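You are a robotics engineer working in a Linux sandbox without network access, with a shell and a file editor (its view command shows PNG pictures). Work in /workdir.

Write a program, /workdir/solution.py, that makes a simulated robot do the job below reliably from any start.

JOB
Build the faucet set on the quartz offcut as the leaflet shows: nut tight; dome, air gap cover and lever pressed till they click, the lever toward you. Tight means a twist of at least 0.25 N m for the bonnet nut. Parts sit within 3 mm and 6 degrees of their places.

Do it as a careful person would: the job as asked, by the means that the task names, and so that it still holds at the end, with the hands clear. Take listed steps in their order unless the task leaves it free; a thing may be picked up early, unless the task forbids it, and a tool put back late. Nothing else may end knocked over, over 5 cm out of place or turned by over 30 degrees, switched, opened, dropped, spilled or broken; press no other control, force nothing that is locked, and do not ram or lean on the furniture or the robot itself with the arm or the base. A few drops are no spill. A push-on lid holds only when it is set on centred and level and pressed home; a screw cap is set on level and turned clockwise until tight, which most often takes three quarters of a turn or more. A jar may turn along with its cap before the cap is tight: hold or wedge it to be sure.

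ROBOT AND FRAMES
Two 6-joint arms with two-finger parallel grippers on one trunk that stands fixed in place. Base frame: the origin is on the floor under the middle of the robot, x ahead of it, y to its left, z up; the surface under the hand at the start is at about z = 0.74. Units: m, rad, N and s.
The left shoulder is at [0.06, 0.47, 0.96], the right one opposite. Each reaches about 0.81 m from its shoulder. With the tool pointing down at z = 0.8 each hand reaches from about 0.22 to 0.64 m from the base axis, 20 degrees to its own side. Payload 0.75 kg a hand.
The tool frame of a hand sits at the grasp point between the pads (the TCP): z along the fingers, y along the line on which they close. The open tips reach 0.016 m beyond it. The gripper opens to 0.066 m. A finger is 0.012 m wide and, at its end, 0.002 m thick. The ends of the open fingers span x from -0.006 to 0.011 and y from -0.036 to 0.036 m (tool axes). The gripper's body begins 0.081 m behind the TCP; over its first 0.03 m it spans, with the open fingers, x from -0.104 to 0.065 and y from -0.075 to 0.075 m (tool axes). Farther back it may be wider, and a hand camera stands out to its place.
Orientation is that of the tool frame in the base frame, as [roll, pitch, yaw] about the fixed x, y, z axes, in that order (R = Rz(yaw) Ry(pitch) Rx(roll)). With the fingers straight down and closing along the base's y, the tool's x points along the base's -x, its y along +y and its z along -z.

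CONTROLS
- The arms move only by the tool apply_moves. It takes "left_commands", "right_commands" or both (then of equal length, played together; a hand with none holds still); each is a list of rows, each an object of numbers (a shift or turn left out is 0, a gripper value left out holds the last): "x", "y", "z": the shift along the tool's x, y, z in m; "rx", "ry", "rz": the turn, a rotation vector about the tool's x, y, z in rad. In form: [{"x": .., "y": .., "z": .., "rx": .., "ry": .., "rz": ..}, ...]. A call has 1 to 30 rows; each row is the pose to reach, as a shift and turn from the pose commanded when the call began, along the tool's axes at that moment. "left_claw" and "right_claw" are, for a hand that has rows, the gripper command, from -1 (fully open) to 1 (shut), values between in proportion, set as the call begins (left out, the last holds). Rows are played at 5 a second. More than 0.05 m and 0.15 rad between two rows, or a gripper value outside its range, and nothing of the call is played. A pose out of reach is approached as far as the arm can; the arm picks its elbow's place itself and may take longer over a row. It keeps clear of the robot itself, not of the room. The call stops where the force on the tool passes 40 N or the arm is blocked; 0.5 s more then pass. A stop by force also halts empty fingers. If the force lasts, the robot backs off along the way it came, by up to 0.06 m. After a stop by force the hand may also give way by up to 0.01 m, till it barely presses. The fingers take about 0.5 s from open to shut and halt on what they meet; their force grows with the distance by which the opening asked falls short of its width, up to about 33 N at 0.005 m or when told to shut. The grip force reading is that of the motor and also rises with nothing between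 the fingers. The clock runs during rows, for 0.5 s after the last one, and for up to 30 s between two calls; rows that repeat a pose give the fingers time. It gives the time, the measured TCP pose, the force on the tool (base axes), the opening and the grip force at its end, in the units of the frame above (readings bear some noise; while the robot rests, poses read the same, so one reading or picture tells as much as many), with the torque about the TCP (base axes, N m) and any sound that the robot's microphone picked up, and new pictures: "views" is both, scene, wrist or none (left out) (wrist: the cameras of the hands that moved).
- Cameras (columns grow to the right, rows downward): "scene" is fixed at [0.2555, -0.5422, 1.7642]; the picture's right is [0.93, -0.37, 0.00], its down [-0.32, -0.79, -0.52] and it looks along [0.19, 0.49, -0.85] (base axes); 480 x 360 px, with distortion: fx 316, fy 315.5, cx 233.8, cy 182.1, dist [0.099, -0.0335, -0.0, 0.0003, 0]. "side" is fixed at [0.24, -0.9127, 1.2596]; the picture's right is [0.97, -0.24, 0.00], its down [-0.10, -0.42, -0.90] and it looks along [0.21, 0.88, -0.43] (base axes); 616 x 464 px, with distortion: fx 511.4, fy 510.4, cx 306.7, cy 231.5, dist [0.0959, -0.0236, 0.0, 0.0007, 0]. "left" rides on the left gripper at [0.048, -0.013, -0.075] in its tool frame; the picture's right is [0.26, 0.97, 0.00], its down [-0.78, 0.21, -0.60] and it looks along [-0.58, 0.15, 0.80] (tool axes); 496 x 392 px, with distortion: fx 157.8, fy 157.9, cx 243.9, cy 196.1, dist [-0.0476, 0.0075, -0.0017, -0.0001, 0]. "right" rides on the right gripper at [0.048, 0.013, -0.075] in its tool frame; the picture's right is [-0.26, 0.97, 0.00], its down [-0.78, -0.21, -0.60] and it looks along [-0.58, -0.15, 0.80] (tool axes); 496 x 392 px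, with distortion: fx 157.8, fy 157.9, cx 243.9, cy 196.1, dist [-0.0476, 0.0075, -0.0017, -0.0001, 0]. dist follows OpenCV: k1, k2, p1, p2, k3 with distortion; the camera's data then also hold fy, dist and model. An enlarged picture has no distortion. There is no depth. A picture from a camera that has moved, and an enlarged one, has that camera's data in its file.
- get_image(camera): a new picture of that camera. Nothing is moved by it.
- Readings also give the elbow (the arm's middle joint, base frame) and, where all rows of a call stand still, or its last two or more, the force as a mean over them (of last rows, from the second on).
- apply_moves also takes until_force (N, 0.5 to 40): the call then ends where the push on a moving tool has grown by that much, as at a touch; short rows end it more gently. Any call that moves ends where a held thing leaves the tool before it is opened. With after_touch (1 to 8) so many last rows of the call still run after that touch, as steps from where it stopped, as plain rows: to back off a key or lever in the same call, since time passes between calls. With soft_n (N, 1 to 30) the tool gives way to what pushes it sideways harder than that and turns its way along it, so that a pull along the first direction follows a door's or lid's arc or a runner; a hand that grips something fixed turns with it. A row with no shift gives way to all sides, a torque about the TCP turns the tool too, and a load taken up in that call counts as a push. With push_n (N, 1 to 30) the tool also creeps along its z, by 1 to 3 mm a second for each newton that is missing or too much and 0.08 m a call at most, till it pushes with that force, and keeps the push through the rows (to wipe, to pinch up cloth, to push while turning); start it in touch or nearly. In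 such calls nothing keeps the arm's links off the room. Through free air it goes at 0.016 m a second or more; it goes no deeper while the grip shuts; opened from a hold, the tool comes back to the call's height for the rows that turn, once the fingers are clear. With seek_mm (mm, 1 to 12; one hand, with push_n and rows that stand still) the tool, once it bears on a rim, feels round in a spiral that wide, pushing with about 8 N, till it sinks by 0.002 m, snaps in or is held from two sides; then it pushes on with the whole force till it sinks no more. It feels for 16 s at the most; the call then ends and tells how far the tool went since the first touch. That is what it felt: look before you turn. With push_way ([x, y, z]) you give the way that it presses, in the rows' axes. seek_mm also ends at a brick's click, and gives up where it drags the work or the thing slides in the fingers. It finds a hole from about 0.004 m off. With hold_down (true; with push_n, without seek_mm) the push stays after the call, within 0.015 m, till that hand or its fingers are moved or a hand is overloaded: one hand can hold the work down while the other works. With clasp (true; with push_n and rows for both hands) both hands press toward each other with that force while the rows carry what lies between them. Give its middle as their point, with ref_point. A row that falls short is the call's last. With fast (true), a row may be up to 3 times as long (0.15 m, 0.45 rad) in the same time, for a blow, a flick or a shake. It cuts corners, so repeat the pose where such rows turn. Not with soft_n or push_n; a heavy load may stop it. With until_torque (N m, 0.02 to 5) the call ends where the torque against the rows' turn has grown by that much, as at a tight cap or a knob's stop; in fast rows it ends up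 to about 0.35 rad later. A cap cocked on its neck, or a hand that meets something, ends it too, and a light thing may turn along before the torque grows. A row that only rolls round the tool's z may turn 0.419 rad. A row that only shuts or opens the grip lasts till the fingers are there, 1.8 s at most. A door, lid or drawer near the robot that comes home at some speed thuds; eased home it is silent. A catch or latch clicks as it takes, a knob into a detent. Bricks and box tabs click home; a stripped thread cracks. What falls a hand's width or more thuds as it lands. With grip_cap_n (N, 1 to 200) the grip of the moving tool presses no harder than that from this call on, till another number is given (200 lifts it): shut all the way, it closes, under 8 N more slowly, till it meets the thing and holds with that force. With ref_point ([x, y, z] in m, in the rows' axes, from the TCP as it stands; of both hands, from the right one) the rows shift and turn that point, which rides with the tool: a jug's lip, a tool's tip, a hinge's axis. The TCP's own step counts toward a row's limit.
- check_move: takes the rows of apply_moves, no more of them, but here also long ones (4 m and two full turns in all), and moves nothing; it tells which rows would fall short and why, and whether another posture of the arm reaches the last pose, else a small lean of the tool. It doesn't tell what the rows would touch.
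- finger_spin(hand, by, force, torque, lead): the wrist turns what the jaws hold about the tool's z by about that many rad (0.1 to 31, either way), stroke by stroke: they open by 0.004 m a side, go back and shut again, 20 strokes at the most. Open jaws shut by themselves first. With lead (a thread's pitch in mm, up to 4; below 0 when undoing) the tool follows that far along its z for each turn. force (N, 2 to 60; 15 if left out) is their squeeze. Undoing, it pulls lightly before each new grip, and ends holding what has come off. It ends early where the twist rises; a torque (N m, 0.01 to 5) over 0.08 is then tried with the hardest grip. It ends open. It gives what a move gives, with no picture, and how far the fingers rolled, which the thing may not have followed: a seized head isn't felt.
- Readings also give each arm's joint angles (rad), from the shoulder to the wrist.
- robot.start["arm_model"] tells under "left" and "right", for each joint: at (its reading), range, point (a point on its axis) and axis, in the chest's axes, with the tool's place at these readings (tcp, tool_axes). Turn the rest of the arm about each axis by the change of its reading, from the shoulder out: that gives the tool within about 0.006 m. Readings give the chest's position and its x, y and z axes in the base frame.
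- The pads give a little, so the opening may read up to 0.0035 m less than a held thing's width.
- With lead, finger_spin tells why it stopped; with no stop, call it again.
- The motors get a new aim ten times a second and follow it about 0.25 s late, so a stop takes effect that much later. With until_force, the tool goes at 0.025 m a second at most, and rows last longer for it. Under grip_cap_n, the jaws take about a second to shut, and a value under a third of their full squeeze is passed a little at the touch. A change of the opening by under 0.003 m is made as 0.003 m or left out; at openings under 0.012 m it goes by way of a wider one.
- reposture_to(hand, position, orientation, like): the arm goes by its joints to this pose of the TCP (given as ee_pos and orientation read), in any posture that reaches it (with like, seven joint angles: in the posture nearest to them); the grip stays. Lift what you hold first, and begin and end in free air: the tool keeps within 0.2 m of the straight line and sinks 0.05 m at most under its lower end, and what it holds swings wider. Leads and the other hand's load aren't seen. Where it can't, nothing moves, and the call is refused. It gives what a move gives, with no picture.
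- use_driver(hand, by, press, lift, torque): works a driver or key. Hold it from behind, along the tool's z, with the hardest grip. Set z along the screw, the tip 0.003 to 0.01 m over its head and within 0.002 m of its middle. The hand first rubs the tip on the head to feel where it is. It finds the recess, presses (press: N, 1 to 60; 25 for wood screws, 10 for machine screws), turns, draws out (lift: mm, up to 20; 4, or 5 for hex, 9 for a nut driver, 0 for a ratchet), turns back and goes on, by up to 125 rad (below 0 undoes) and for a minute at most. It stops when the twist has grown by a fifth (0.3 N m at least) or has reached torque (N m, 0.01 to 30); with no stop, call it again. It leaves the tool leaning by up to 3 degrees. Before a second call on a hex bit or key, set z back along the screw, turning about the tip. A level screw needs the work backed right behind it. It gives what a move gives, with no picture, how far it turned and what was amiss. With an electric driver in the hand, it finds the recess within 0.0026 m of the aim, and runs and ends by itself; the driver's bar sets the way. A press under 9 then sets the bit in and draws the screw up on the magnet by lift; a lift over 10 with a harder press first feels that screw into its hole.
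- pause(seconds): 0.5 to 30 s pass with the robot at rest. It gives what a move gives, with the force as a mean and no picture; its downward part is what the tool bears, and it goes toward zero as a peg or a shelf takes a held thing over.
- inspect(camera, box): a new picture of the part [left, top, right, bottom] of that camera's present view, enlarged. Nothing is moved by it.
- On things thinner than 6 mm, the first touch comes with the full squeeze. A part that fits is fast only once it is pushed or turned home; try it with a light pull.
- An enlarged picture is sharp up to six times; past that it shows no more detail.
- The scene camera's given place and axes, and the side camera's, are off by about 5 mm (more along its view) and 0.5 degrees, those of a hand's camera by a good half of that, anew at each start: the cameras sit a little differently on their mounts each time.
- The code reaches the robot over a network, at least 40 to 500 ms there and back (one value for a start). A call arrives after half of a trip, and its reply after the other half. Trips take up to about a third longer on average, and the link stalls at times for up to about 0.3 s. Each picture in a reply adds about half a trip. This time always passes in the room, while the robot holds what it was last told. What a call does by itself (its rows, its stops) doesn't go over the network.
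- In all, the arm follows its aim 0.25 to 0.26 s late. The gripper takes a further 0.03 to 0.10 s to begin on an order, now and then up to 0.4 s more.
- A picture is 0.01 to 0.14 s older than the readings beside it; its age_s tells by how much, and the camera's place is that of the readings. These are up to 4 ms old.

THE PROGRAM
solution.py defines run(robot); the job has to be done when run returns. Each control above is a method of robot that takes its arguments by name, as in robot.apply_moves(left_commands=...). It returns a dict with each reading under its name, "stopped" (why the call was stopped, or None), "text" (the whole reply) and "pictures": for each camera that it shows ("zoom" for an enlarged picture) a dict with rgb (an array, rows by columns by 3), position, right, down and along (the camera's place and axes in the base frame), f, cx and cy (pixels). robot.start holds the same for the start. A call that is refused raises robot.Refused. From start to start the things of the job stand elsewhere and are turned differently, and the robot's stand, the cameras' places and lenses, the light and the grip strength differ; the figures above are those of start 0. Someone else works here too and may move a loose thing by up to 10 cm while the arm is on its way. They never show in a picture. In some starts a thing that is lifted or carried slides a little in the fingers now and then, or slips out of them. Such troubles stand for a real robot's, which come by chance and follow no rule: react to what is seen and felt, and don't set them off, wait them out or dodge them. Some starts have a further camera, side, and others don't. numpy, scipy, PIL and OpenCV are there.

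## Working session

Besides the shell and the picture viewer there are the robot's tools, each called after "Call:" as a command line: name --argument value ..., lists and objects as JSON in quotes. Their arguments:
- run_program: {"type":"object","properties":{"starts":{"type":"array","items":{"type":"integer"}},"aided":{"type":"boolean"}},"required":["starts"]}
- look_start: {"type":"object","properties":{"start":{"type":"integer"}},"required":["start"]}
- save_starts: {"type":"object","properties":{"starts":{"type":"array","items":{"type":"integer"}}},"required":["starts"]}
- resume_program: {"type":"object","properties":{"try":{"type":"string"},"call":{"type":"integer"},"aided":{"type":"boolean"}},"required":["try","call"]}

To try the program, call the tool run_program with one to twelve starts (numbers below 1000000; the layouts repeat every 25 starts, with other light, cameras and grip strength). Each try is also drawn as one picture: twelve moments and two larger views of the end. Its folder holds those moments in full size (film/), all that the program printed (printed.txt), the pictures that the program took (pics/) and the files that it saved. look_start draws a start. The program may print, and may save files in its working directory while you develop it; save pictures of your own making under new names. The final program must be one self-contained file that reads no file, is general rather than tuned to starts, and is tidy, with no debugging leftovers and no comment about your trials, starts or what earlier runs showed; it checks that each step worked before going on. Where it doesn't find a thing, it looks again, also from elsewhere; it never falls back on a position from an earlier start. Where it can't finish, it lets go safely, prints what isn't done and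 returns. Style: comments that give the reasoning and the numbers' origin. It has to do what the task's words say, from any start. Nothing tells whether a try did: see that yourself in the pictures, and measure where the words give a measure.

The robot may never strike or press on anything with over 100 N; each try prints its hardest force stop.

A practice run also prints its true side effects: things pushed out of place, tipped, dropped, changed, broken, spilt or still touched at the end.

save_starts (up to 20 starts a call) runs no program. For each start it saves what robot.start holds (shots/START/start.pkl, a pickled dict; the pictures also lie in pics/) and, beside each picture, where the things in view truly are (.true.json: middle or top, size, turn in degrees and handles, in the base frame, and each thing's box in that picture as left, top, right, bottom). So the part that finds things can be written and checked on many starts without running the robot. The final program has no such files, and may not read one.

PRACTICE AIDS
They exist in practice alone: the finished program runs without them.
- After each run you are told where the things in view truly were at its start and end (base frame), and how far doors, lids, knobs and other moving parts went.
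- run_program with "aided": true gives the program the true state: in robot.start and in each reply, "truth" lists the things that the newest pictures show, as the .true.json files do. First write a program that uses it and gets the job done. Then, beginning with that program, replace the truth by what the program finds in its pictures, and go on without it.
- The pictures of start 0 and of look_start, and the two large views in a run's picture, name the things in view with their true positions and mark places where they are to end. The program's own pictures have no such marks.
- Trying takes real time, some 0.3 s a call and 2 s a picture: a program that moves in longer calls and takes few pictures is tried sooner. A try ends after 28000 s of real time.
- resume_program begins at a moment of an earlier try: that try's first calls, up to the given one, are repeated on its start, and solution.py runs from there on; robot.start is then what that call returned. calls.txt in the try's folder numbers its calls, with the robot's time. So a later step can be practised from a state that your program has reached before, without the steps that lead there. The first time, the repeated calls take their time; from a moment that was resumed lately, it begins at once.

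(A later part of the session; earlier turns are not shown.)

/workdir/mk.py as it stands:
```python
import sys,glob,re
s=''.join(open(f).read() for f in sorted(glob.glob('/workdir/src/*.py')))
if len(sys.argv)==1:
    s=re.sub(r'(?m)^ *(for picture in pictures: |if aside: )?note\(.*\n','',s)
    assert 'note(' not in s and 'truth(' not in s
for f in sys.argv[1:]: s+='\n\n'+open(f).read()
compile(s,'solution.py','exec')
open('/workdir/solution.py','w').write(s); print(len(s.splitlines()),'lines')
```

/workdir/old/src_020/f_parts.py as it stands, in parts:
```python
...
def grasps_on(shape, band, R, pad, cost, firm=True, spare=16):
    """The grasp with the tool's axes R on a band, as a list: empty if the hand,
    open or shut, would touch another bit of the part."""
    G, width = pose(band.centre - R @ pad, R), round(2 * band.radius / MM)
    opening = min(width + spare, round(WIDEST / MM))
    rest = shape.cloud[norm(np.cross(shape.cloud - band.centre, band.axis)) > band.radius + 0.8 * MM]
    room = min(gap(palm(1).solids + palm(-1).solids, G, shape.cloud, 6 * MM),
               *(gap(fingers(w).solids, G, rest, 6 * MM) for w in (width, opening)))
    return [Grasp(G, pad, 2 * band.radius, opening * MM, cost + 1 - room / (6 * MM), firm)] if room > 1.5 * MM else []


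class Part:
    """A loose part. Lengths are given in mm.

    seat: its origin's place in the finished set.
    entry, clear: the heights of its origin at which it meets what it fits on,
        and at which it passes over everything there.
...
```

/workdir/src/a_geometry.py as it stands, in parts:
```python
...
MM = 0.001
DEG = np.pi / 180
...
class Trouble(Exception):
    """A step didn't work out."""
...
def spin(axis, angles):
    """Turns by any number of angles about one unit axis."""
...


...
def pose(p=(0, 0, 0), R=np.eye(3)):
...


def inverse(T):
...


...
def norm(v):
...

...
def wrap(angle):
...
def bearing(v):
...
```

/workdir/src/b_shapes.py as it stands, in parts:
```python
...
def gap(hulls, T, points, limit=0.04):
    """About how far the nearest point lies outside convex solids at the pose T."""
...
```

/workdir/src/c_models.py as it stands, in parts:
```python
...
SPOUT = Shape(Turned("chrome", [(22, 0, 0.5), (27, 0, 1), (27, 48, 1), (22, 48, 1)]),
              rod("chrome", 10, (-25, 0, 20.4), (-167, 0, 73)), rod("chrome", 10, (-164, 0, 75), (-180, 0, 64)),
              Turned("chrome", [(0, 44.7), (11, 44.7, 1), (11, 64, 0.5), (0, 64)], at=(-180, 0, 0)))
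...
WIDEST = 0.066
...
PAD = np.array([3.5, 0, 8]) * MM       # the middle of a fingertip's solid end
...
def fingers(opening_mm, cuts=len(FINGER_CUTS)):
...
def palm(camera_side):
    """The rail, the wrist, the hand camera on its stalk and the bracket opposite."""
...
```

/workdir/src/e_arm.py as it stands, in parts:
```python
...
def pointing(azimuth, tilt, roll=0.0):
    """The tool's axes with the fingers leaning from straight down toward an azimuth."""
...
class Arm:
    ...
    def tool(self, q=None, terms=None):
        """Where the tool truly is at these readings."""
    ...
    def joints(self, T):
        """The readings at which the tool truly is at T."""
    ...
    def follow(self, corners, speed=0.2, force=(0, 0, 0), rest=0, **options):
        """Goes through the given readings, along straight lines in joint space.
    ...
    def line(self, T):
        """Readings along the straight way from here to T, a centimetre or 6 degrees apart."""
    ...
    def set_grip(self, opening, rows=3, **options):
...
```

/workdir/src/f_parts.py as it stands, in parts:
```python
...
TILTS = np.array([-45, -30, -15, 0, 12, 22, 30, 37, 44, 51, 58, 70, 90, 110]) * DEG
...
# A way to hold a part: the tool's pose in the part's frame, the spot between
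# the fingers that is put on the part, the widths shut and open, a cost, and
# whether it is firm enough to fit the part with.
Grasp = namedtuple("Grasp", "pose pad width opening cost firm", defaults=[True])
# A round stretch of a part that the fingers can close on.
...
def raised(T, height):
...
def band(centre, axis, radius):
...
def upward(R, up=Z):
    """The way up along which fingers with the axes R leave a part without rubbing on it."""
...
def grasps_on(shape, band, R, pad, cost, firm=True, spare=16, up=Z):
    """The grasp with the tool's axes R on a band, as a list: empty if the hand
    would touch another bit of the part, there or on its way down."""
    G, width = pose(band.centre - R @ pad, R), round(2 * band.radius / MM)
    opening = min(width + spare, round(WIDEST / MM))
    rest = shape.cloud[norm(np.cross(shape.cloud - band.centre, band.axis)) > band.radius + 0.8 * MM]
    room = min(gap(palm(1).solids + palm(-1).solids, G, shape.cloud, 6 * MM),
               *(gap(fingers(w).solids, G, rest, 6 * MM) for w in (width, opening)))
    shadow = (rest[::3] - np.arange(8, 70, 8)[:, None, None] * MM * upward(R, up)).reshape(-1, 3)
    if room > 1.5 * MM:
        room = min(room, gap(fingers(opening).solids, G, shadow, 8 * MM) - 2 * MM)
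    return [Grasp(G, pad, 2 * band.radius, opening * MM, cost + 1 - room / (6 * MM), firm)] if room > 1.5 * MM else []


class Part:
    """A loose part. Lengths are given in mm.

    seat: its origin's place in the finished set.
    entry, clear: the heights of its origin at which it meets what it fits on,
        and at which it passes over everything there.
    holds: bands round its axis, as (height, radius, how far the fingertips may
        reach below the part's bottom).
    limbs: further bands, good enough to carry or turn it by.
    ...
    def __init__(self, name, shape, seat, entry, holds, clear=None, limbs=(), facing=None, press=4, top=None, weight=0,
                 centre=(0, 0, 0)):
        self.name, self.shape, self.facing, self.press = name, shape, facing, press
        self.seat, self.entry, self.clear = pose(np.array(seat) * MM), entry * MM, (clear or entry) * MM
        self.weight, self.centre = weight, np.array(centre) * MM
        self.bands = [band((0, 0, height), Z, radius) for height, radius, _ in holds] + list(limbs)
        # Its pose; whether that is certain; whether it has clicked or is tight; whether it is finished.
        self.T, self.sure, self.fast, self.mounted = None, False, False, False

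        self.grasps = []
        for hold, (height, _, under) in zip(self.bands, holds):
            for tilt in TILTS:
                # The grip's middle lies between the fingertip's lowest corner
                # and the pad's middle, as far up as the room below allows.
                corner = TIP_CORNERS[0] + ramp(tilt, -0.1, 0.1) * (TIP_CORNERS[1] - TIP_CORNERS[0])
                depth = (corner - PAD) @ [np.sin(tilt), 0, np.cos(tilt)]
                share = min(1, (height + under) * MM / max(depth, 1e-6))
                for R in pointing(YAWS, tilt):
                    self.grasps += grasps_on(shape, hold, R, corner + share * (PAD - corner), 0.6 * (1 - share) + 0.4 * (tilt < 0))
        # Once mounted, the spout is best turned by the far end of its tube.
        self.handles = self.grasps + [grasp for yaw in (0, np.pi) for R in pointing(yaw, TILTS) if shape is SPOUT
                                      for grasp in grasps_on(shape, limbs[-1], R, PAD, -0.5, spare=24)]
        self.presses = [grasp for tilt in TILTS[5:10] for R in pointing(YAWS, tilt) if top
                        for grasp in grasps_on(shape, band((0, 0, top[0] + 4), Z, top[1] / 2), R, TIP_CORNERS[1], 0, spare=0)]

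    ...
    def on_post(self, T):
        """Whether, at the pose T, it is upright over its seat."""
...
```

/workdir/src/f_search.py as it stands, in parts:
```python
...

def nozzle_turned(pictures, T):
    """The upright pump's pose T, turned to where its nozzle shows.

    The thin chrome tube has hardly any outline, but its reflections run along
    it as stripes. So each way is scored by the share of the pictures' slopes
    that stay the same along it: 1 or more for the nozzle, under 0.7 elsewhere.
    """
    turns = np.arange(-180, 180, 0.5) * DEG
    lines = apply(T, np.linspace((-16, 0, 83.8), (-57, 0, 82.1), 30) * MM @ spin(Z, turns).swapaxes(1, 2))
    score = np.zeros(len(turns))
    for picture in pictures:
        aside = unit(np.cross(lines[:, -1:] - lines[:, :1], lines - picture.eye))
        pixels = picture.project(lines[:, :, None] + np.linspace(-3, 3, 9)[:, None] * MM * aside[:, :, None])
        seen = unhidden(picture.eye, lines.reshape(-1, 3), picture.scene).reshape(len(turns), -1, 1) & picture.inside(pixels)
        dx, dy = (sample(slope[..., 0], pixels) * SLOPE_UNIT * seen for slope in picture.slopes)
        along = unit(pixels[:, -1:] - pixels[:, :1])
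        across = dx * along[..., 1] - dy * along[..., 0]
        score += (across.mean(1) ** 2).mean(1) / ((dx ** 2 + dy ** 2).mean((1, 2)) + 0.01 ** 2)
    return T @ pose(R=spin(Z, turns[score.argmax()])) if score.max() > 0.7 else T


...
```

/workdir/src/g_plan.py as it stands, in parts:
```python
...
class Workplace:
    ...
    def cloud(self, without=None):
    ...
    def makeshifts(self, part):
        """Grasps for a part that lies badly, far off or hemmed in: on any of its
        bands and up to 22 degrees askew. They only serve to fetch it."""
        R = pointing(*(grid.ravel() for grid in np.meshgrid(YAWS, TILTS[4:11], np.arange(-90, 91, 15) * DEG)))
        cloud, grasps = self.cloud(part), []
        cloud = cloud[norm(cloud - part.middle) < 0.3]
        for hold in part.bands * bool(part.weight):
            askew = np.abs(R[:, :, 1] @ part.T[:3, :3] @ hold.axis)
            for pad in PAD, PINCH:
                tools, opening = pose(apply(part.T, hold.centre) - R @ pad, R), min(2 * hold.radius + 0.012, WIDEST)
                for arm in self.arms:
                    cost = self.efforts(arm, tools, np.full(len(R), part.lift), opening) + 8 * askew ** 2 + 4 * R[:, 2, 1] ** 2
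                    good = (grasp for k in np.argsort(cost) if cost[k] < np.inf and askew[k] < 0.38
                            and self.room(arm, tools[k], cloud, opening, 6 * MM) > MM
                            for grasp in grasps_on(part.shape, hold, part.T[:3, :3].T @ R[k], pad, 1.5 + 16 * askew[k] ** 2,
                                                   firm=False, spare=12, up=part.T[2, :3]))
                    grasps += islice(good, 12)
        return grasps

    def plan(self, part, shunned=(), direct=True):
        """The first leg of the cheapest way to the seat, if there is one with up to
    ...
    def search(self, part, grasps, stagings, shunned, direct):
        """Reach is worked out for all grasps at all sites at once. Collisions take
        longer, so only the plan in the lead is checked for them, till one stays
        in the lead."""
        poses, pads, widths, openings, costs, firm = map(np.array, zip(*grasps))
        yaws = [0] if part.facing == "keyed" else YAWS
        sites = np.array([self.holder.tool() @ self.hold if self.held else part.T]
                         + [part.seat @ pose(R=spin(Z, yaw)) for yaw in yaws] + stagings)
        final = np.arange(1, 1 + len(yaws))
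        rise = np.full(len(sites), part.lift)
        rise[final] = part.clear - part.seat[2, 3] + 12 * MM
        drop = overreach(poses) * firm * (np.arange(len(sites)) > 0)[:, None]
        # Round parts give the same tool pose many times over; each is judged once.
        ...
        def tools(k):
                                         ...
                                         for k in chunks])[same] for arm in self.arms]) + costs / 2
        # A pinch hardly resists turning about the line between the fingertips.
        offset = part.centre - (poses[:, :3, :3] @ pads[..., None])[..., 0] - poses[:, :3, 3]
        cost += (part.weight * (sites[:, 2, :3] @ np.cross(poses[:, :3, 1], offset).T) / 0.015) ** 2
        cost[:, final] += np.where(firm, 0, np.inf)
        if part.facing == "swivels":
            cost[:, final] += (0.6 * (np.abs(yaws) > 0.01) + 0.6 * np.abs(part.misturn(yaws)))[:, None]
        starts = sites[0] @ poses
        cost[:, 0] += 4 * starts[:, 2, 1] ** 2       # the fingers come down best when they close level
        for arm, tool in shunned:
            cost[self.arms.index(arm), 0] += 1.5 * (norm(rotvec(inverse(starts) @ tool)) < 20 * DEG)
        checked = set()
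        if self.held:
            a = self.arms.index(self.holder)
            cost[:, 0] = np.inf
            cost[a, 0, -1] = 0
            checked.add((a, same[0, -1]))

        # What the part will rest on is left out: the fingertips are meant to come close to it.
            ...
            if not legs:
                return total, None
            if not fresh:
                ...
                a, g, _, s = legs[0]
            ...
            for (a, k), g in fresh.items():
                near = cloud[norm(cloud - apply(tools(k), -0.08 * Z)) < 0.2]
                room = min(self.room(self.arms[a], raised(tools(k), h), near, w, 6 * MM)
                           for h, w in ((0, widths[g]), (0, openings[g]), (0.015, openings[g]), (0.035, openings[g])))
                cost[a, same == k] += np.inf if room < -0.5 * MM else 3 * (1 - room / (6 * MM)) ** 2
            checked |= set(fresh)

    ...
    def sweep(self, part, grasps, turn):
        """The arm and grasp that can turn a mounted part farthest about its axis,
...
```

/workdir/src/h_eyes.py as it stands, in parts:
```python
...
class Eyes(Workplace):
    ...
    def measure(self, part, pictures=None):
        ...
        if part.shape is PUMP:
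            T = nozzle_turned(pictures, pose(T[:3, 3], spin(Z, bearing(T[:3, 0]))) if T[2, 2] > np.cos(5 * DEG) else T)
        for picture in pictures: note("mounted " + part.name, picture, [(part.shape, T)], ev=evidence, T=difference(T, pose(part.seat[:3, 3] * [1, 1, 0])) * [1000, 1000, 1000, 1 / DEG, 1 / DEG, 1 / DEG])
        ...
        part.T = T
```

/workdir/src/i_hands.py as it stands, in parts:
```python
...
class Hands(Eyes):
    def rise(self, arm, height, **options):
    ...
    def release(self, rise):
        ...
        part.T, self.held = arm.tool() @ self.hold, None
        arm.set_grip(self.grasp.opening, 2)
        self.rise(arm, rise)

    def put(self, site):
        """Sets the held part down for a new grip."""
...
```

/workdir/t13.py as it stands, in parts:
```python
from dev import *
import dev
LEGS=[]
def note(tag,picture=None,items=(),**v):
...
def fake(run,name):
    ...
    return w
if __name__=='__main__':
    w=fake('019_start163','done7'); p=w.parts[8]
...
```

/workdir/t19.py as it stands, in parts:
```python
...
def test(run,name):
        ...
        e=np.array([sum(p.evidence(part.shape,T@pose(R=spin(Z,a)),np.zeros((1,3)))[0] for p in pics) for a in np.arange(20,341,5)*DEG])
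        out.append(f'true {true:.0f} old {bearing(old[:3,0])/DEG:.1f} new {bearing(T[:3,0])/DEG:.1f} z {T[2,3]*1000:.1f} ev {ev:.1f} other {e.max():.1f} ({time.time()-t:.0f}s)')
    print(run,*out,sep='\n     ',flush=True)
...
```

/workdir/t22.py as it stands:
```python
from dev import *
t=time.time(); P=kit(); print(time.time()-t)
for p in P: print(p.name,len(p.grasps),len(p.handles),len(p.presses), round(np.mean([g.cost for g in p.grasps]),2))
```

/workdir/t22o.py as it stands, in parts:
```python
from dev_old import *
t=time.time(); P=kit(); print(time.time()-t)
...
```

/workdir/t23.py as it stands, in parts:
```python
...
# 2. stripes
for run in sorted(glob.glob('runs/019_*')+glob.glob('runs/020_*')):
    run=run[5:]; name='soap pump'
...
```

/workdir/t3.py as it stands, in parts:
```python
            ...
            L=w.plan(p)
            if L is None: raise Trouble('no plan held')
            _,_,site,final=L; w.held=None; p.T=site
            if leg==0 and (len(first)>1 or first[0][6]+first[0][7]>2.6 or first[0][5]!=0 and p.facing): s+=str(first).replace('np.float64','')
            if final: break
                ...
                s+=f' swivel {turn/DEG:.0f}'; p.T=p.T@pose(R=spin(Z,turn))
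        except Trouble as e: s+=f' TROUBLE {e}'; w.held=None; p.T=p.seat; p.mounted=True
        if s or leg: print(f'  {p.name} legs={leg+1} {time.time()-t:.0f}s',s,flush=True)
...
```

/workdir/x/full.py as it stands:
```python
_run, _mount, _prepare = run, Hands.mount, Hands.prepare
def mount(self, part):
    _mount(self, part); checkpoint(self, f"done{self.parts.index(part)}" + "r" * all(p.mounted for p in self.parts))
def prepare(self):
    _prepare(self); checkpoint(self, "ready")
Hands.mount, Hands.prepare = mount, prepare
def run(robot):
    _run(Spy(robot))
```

```bash
cd /workdir; python - <<'EOF'
def sub(f,a,b):
    s=open(f).read(); assert s.count(a)==1,(f,a,s.count(a)); open(f,'w').write(s.replace(a,b))
sub('src/h_eyes.py','nozzle_turned(pictures, pose(T[:3, 3], spin(Z, bearing(T[:3, 0]))) if T[2, 2] > np.cos(5 * DEG) else T)','nozzle_turned(pictures, T)')
EOF
cat > t24.py <<'EOF'
import sys
exec(open('t13.py').read().split("if __name__")[0].replace('from dev import','from dev_old import' if sys.argv[1]=='old' else 'from dev import').replace('import dev\n','import dev_old as dev\n' if sys.argv[1]=='old' else 'import dev\n'))
for run in sorted(glob.glob('runs/019_*')+glob.glob('runs/020_*')):
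    run=run[5:]
    try: w=fake(run,'done8')
    except FileNotFoundError: continue
    p=w.parts[9]; s=''; t=time.time()
    try:
        for leg in range(4):
            LEGS.clear(); L=w.plan(p)
            if L is None: raise Trouble('no plan')
            arm,grasp,site,final=L; first=LEGS[-1]
            w.held,w.hold,w.grasp,w.holder=p,inverse(grasp.pose),grasp,arm; arm.q=arm.joints(raised(p.T@grasp.pose,p.lift))
            L=w.plan(p)
            if L is None: raise Trouble('no plan held')
            _,_,site,final=L; w.held=None; p.T=site
            if leg==0: s+=str(first).replace('np.float64','')
            if final: break
        for _ in range(4):
            y=bearing(p.T[:3,0]); y=wrap(y-np.pi/2)+np.pi/2; a,g,turn=w.sweep(p,p.handles,-y if abs(y)>0.01 else 0.1)
            if abs(y)<0.01: break
            s+=f' swivel {turn/DEG:.0f} {a.side[0]}{np.arccos(-g.pose[2,2])/DEG:.0f}'; p.T=p.T@pose(R=spin(Z,turn))
    except Trouble as e: s+=f' TROUBLE {e}'
    print(run,f'{time.time()-t:.0f}s',s,flush=True)
EOF
export OMP_NUM_THREADS=1; timeout 550 python t24.py old > v/o1.txt 2>&1 & timeout 550 python t24.py new > v/o2.txt 2>&1; wait; cat v/o1.txt v/o2.txt
```

```text
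019_start150 4s [('right', '', 48, 44, [0.0, -95.0], 90, (0.7), (3.7))] swivel -90 r22
019_start151 9s [('right', '', 18, 12, [-177.0, -156.0], 0, (0.4), (0.1)), ('right', '', 27, 70, [0.0, -95.0], 90, (0.1), (3.4))] swivel -90 r30
019_start154 9s [('right', 'makeshift', 22, 36, [-112.0, -229.0], 45, (1.9), (1.2)), ('right', '', 27, 70, [0.0, -95.0], 90, (0.1), (3.1))] swivel -90 r30
020_start178 8s [('right', 'makeshift', 22, 24, [-85.0, -230.0], 14, (1.1), (1.1)), ('right', '', 27, 70, [0.0, -95.0], 90, (0.1), (3.1))] swivel -90 r22
020_start181 8s [('right', '', 15, 12, [-72.0, -316.0], 0, (0.1), (0.1)), ('right', '', 27, 70, [0.0, -95.0], 90, (0.1), (3.0))] swivel -90 r30
020_start182 4s [('right', '', 25, 70, [0.0, -95.0], 105, (0.7), (3.3))] swivel -105 r22
020_start183 4s [('right', '', 45, 70, [0.0, -95.0], 90, (0.3), (3.1))] swivel -90 r22
020_start184 4s [('right', '', 23, 70, [0.0, -95.0], 90, (0.9), (3.4))] swivel -90 r0
020_start185 5s [('right', '', 22, 70, [0.0, -95.0], 90, (0.2), (3.1))] swivel -90 r30
020_start186 4s [('right', '', 16, 90, [0.0, -95.0], -150, (0.7), (5.5))] swivel -210 r0
020_start187 4s [('right', '', 40, 51, [0.0, -95.0], 90, (0.7), (3.7))] swivel -90 r30
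020_start188 1s [('right', '', 54, 11, [0.0, -95.0], 0, (0.9), (0.5))]
020_start191 9s [('right', '', 4, 7, [-98.0, -148.0], 29, (0.1), (0.1)), ('right', '', 27, 70, [0.0, -95.0], 90, (0.1), (3.4))] swivel -90 r0
020_start194 4s [('right', '', 25, 70, [0.0, -95.0], 105, (0.2), (3.3))] swivel -105 r30
019_start150 2s  TROUBLE no plan
019_start151 2s  TROUBLE no plan
019_start154 2s  TROUBLE no plan
020_start178 2s  TROUBLE no plan
020_start181 2s  TROUBLE no plan
020_start182 2s  TROUBLE no plan
020_start183 2s  TROUBLE no plan
020_start184 2s  TROUBLE no plan
020_start185 2s  TROUBLE no plan
020_start186 2s  TROUBLE no plan
020_start187 2s  TROUBLE no plan
020_start188 1s [('right', '', 54, 11, [0.0, -95.0], 0, (0.9), (0.5))]
020_start191 2s  TROUBLE no plan
020_start194 2s  TROUBLE no plan
```

```bash
cd /workdir; python - <<'EOF'
def sub(f,a,b):
    s=open(f).read(); assert s.count(a)==1,(f,a,s.count(a)); open(f,'w').write(s.replace(a,b))
f='src/f_parts.py'
sub(f,'''# the fingers that is put on the part, the widths shut and open, a cost, and
# whether it is firm enough to fit the part with.
Grasp = namedtuple("Grasp", "pose pad width opening cost firm", defaults=[True])''','''# the fingers that is put on the part, the widths shut and open, a cost, whether
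# it is firm enough to fit the part with, and how far a finger under an overhang
# (the pump's nozzle) has to be drawn back before the open hand can rise.
Grasp = namedtuple("Grasp", "pose pad width opening cost firm back")''')
s=open(f).read(); i=s.index('    """The grasp with the tool\'s axes R'); j=s.index('class Part:')
s=s[:i]+'''    """The grasp with the tool's axes R on a band, as a list: empty if the hand,
    open or shut, would touch another bit of the part."""
    G, width = pose(band.centre - R @ pad, R), round(2 * band.radius / MM)
    opening = min(width + spare, round(WIDEST / MM))
    rest = shape.cloud[norm(np.cross(shape.cloud - band.centre, band.axis)) > band.radius + 0.8 * MM]
    room = min(gap(palm(1).solids + palm(-1).solids, G, shape.cloud, 6 * MM),
               *(gap(fingers(w).solids, G, rest, 6 * MM) for w in (width, opening)))
    shadow = (rest[::3] - np.arange(8, 70, 8)[:, None, None] * MM * upward(R, up)).reshape(-1, 3)
    for back in np.arange(0, 50, 10) * MM if room > 1.5 * MM else ():
        if gap(fingers(opening).solids, G @ pose(-back * Z), shadow, 6 * MM) > 0.8 * room:
            return [Grasp(G, pad, 2 * band.radius, opening * MM, cost + 1 - room / (6 * MM), firm, back)]
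    return []


'''+s[j:]
open(f,'w').write(s)
sub(f,'''        self.handles = self.grasps + [grasp for yaw in (0, np.pi) for R in pointing(yaw, TILTS) if shape is SPOUT
                                      for grasp in grasps_on(shape, limbs[-1], R, PAD, -0.5, spare=24)]
''','''        self.handles = [grasp for yaw in (0, np.pi) for R in pointing(yaw, TILTS) if shape is SPOUT
                        for grasp in grasps_on(shape, limbs[-1], R, PAD, -0.5, spare=24)]
        self.handles = [grasp for grasp in self.grasps + self.handles if not grasp.back]
''')
f='src/g_plan.py'
sub(f,'''                                                   firm=False, spare=12, up=part.T[2, :3]))''','''                                                   firm=False, spare=12, up=part.T[2, :3]) if not grasp.back)''')
sub(f,'poses, pads, widths, openings, costs, firm = map','poses, pads, widths, openings, costs, firm, backs = map')
sub(f,'''       # the fingers come down best when they close level
''','''       # the fingers come down best when they close level
        cost[:, 0, backs * sites[0, 2, 2] > 9 * MM] = np.inf
''')
sub(f,'''                room = min(self.room(self.arms[a], raised(tools(k), h), near, w, 6 * MM)
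                           for h, w in ((0, widths[g]), (0, openings[g]), (0.015, openings[g]), (0.035, openings[g])))
''','''                stages = [(tools(k), widths[g])] + [(raised(tools(k) @ pose(-back * Z), height), openings[g])
                                                    for back in {0, backs[g]} for height in (0, 0.015, 0.035)]
                room = min(self.room(self.arms[a], tool, near, opening, 6 * MM) for tool, opening in stages)
''')
f='src/i_hands.py'
sub(f,'''        arm.set_grip(self.grasp.opening, 2)
        self.rise(arm, rise)''','''        arm.set_grip(self.grasp.opening, 2)
        if self.grasp.back and part.on_post(part.T):
            arm.follow(arm.line(arm.tool() @ pose(-self.grasp.back * Z)), speed=0.04, rest=1)
        self.rise(arm, rise)''')
EOF
cat >> t22.py <<'EOF'
for p in P: print(p.name,np.bincount([round(g.back*100) for g in p.grasps]),np.bincount([round(g.back*100) for g in p.presses] or [0]))
EOF
export OMP_NUM_THREADS=1; timeout 100 python t22.py & timeout 550 python t24.py new > v/o2.txt 2>&1; wait; cat v/o2.txt
```

```text
4.422519207000732
base ring 672 672 0 0.3
lower bearing ring 672 672 0 0.38
spout 284 308 0 0.23
upper bearing ring 672 672 0 0.38
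cartridge 529 529 0 0.41
nut 336 336 0 0.09
dome 336 336 120 0.31
lever 123 123 120 0.26
air gap cover 672 672 120 0.09
soap pump 305 235 0 0.2
base ring [672] [1]
lower bearing ring [672] [1]
spout [284] [1]
upper bearing ring [672] [1]
cartridge [529] [1]
nut [336] [1]
dome [336] [120]
lever [123] [120]
air gap cover [672] [120]
soap pump [235  25  30  11   4] [1]
019_start150 5s [('right', '', 48, 44, [0.0, -95.0], 90, (1.5), (3.7))] swivel -90 r22
019_start151 10s [('right', '', 18, 12, [-177.0, -156.0], 0, (0.4), (0.1)), ('right', '', 27, 70, [0.0, -95.0], 90, (0.1), (3.4))] swivel -90 r30
019_start154 9s [('right', 'makeshift', 22, 36, [-112.0, -229.0], 45, (1.9), (1.2)), ('right', '', 27, 70, [0.0, -95.0], 90, (0.1), (3.1))] swivel -90 r30
020_start178 9s [('right', 'makeshift', 22, 24, [-85.0, -230.0], 14, (1.1), (1.1)), ('right', '', 27, 70, [0.0, -95.0], 90, (0.1), (3.1))] swivel -90 r22
020_start181 8s [('right', '', 15, 12, [-72.0, -316.0], 0, (0.1), (0.1)), ('right', '', 27, 70, [0.0, -95.0], 90, (0.1), (3.0))] swivel -90 r30
020_start182 4s [('right', '', 25, 70, [0.0, -95.0], 105, (0.7), (3.3))] swivel -105 r22
020_start183 4s [('right', '', 45, 70, [0.0, -95.0], 90, (0.3), (3.1))] swivel -90 r22
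020_start184 5s [('right', '', 23, 70, [0.0, -95.0], 90, (0.9), (3.4))] swivel -90 r0
020_start185 5s [('right', '', 22, 70, [0.0, -95.0], 90, (0.2), (3.1))] swivel -90 r30
020_start186 4s [('right', '', 16, 90, [0.0, -95.0], -150, (0.7), (6.1))] swivel -210 r0
020_start187 4s [('right', '', 40, 51, [0.0, -95.0], 90, (0.7), (3.7))] swivel -90 r30
020_start188 1s [('right', '', 54, 11, [0.0, -95.0], 0, (0.9), (0.5))]
020_start191 10s [('right', '', 4, 7, [-98.0, -148.0], 29, (0.1), (0.1)), ('right', '', 27, 70, [0.0, -95.0], 90, (0.1), (3.4))] swivel -90 r0
020_start194 4s [('right', '', 25, 70, [0.0, -95.0], 105, (0.2), (3.3))] swivel -105 r30
```

```bash
cd /workdir; grep -h "CHECKPOINT done9" runs/020_*/notes.txt | cut -c1-100; python mk.py x/dbg.py x/full.py; cp -r src old/src_021
```

```text
[817] CHECKPOINT done9r clock=1492.10 cpu=277.63 MB=330
[843] CHECKPOINT done9r clock=1543.20 cpu=283.24 MB=330
[1002] CHECKPOINT done9r clock=2051.10 cpu=307.34 MB=323
[1058] CHECKPOINT done9r clock=2157.00 cpu=318.24 MB=323
[970] CHECKPOINT done9r clock=1803.90 cpu=328.44 MB=324
[992] CHECKPOINT done9r clock=1839.90 cpu=333.93 MB=324
[670] CHECKPOINT done9r clock=1440.90 cpu=254.83 MB=326
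[698] CHECKPOINT done9r clock=1494.00 cpu=260.66 MB=326
[821] CHECKPOINT done9r clock=1551.40 cpu=261.29 MB=328
[846] CHECKPOINT done9r clock=1604.80 cpu=267.79 MB=328
[747] CHECKPOINT done9r clock=1584.90 cpu=267.56 MB=321
[770] CHECKPOINT done9r clock=1636.10 cpu=273.53 MB=321
[965] CHECKPOINT done9r clock=1819.70 cpu=282.37 MB=320
[992] CHECKPOINT done9r clock=1875.70 cpu=287.41 MB=320
[782] CHECKPOINT done9r clock=1778.40 cpu=275.15 MB=321
[807] CHECKPOINT done9r clock=1840.20 cpu=281.25 MB=321
[782] CHECKPOINT done9r clock=1505.90 cpu=284.54 MB=325
[804] CHECKPOINT done9r clock=1544.30 cpu=290.13 MB=325
[789] CHECKPOINT done9r clock=1629.80 cpu=295.16 MB=323
[827] CHECKPOINT done9r clock=1709.90 cpu=304.29 MB=323
2278 lines
```

```bash
cd /workdir; python -m pyflakes solution.py 2>&1 | head; sed -n '/def withstands/,/def swivel/p' src/i_hands.py
```

```text
python3.13: No module named pyflakes
    def withstands(self, arm, nut, grasp, turn):
        """Twists the nut with the hardest grip, following it as it yields. Returns
        whether the twist read 0.5 N m three times: the 0.25 N m asked for, and the
        0.25 N m of joint friction that turning a free nut reads."""
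        # Shoulder and elbow have the most friction: this is done where they needn't move.
        turns = np.linspace(0, turn, 16)
        q = arm.joints(nut.T @ pose(R=spin(Z, turns)) @ grasp.pose)
        k = np.abs(np.diff(q, axis=0)[:, 1:3]).sum(1).argmin()
        way = np.clip((q[k + 1] - q[k]) / (turns[0] - turns[1]) / 0.2, -1, 1)
        arm.follow(self.arc(arm, nut, grasp, 0, turns[k]), rest=1)
        arm.settle(nut.T @ pose(R=spin(Z, turns[k])) @ grasp.pose, 1.5 * MM, 3)
        self.shut(arm, nut, grasp)
        # The nut has twelve flats, and even this grip slips on a corner: within 30 degrees it meets a flat.
        start, firm = arm.tool(), 0
        for _ in range(25):
            arm.bear(twist=-0.9 * Z, way=way)
            firm += arm.reply[arm.side + "_moment"][2] > 0.5
            note("twist", yaw=bearing(arm.tool()[:3, 1]) / DEG, M=np.array(arm.reply[arm.side + "_moment"]) * 100, nut=truth(self, "nut"), slab=truth(self, "quartz"))
            if firm == 3 or difference(start, arm.tool())[5] > 30 * DEG:
                break
        arm.bear()
        arm.set_grip(WIDEST, 2)
        arm.follow(self.arc(arm, nut, grasp, turns[k], 0), rest=1)
        return firm == 3

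    def swivel(self, part):
```

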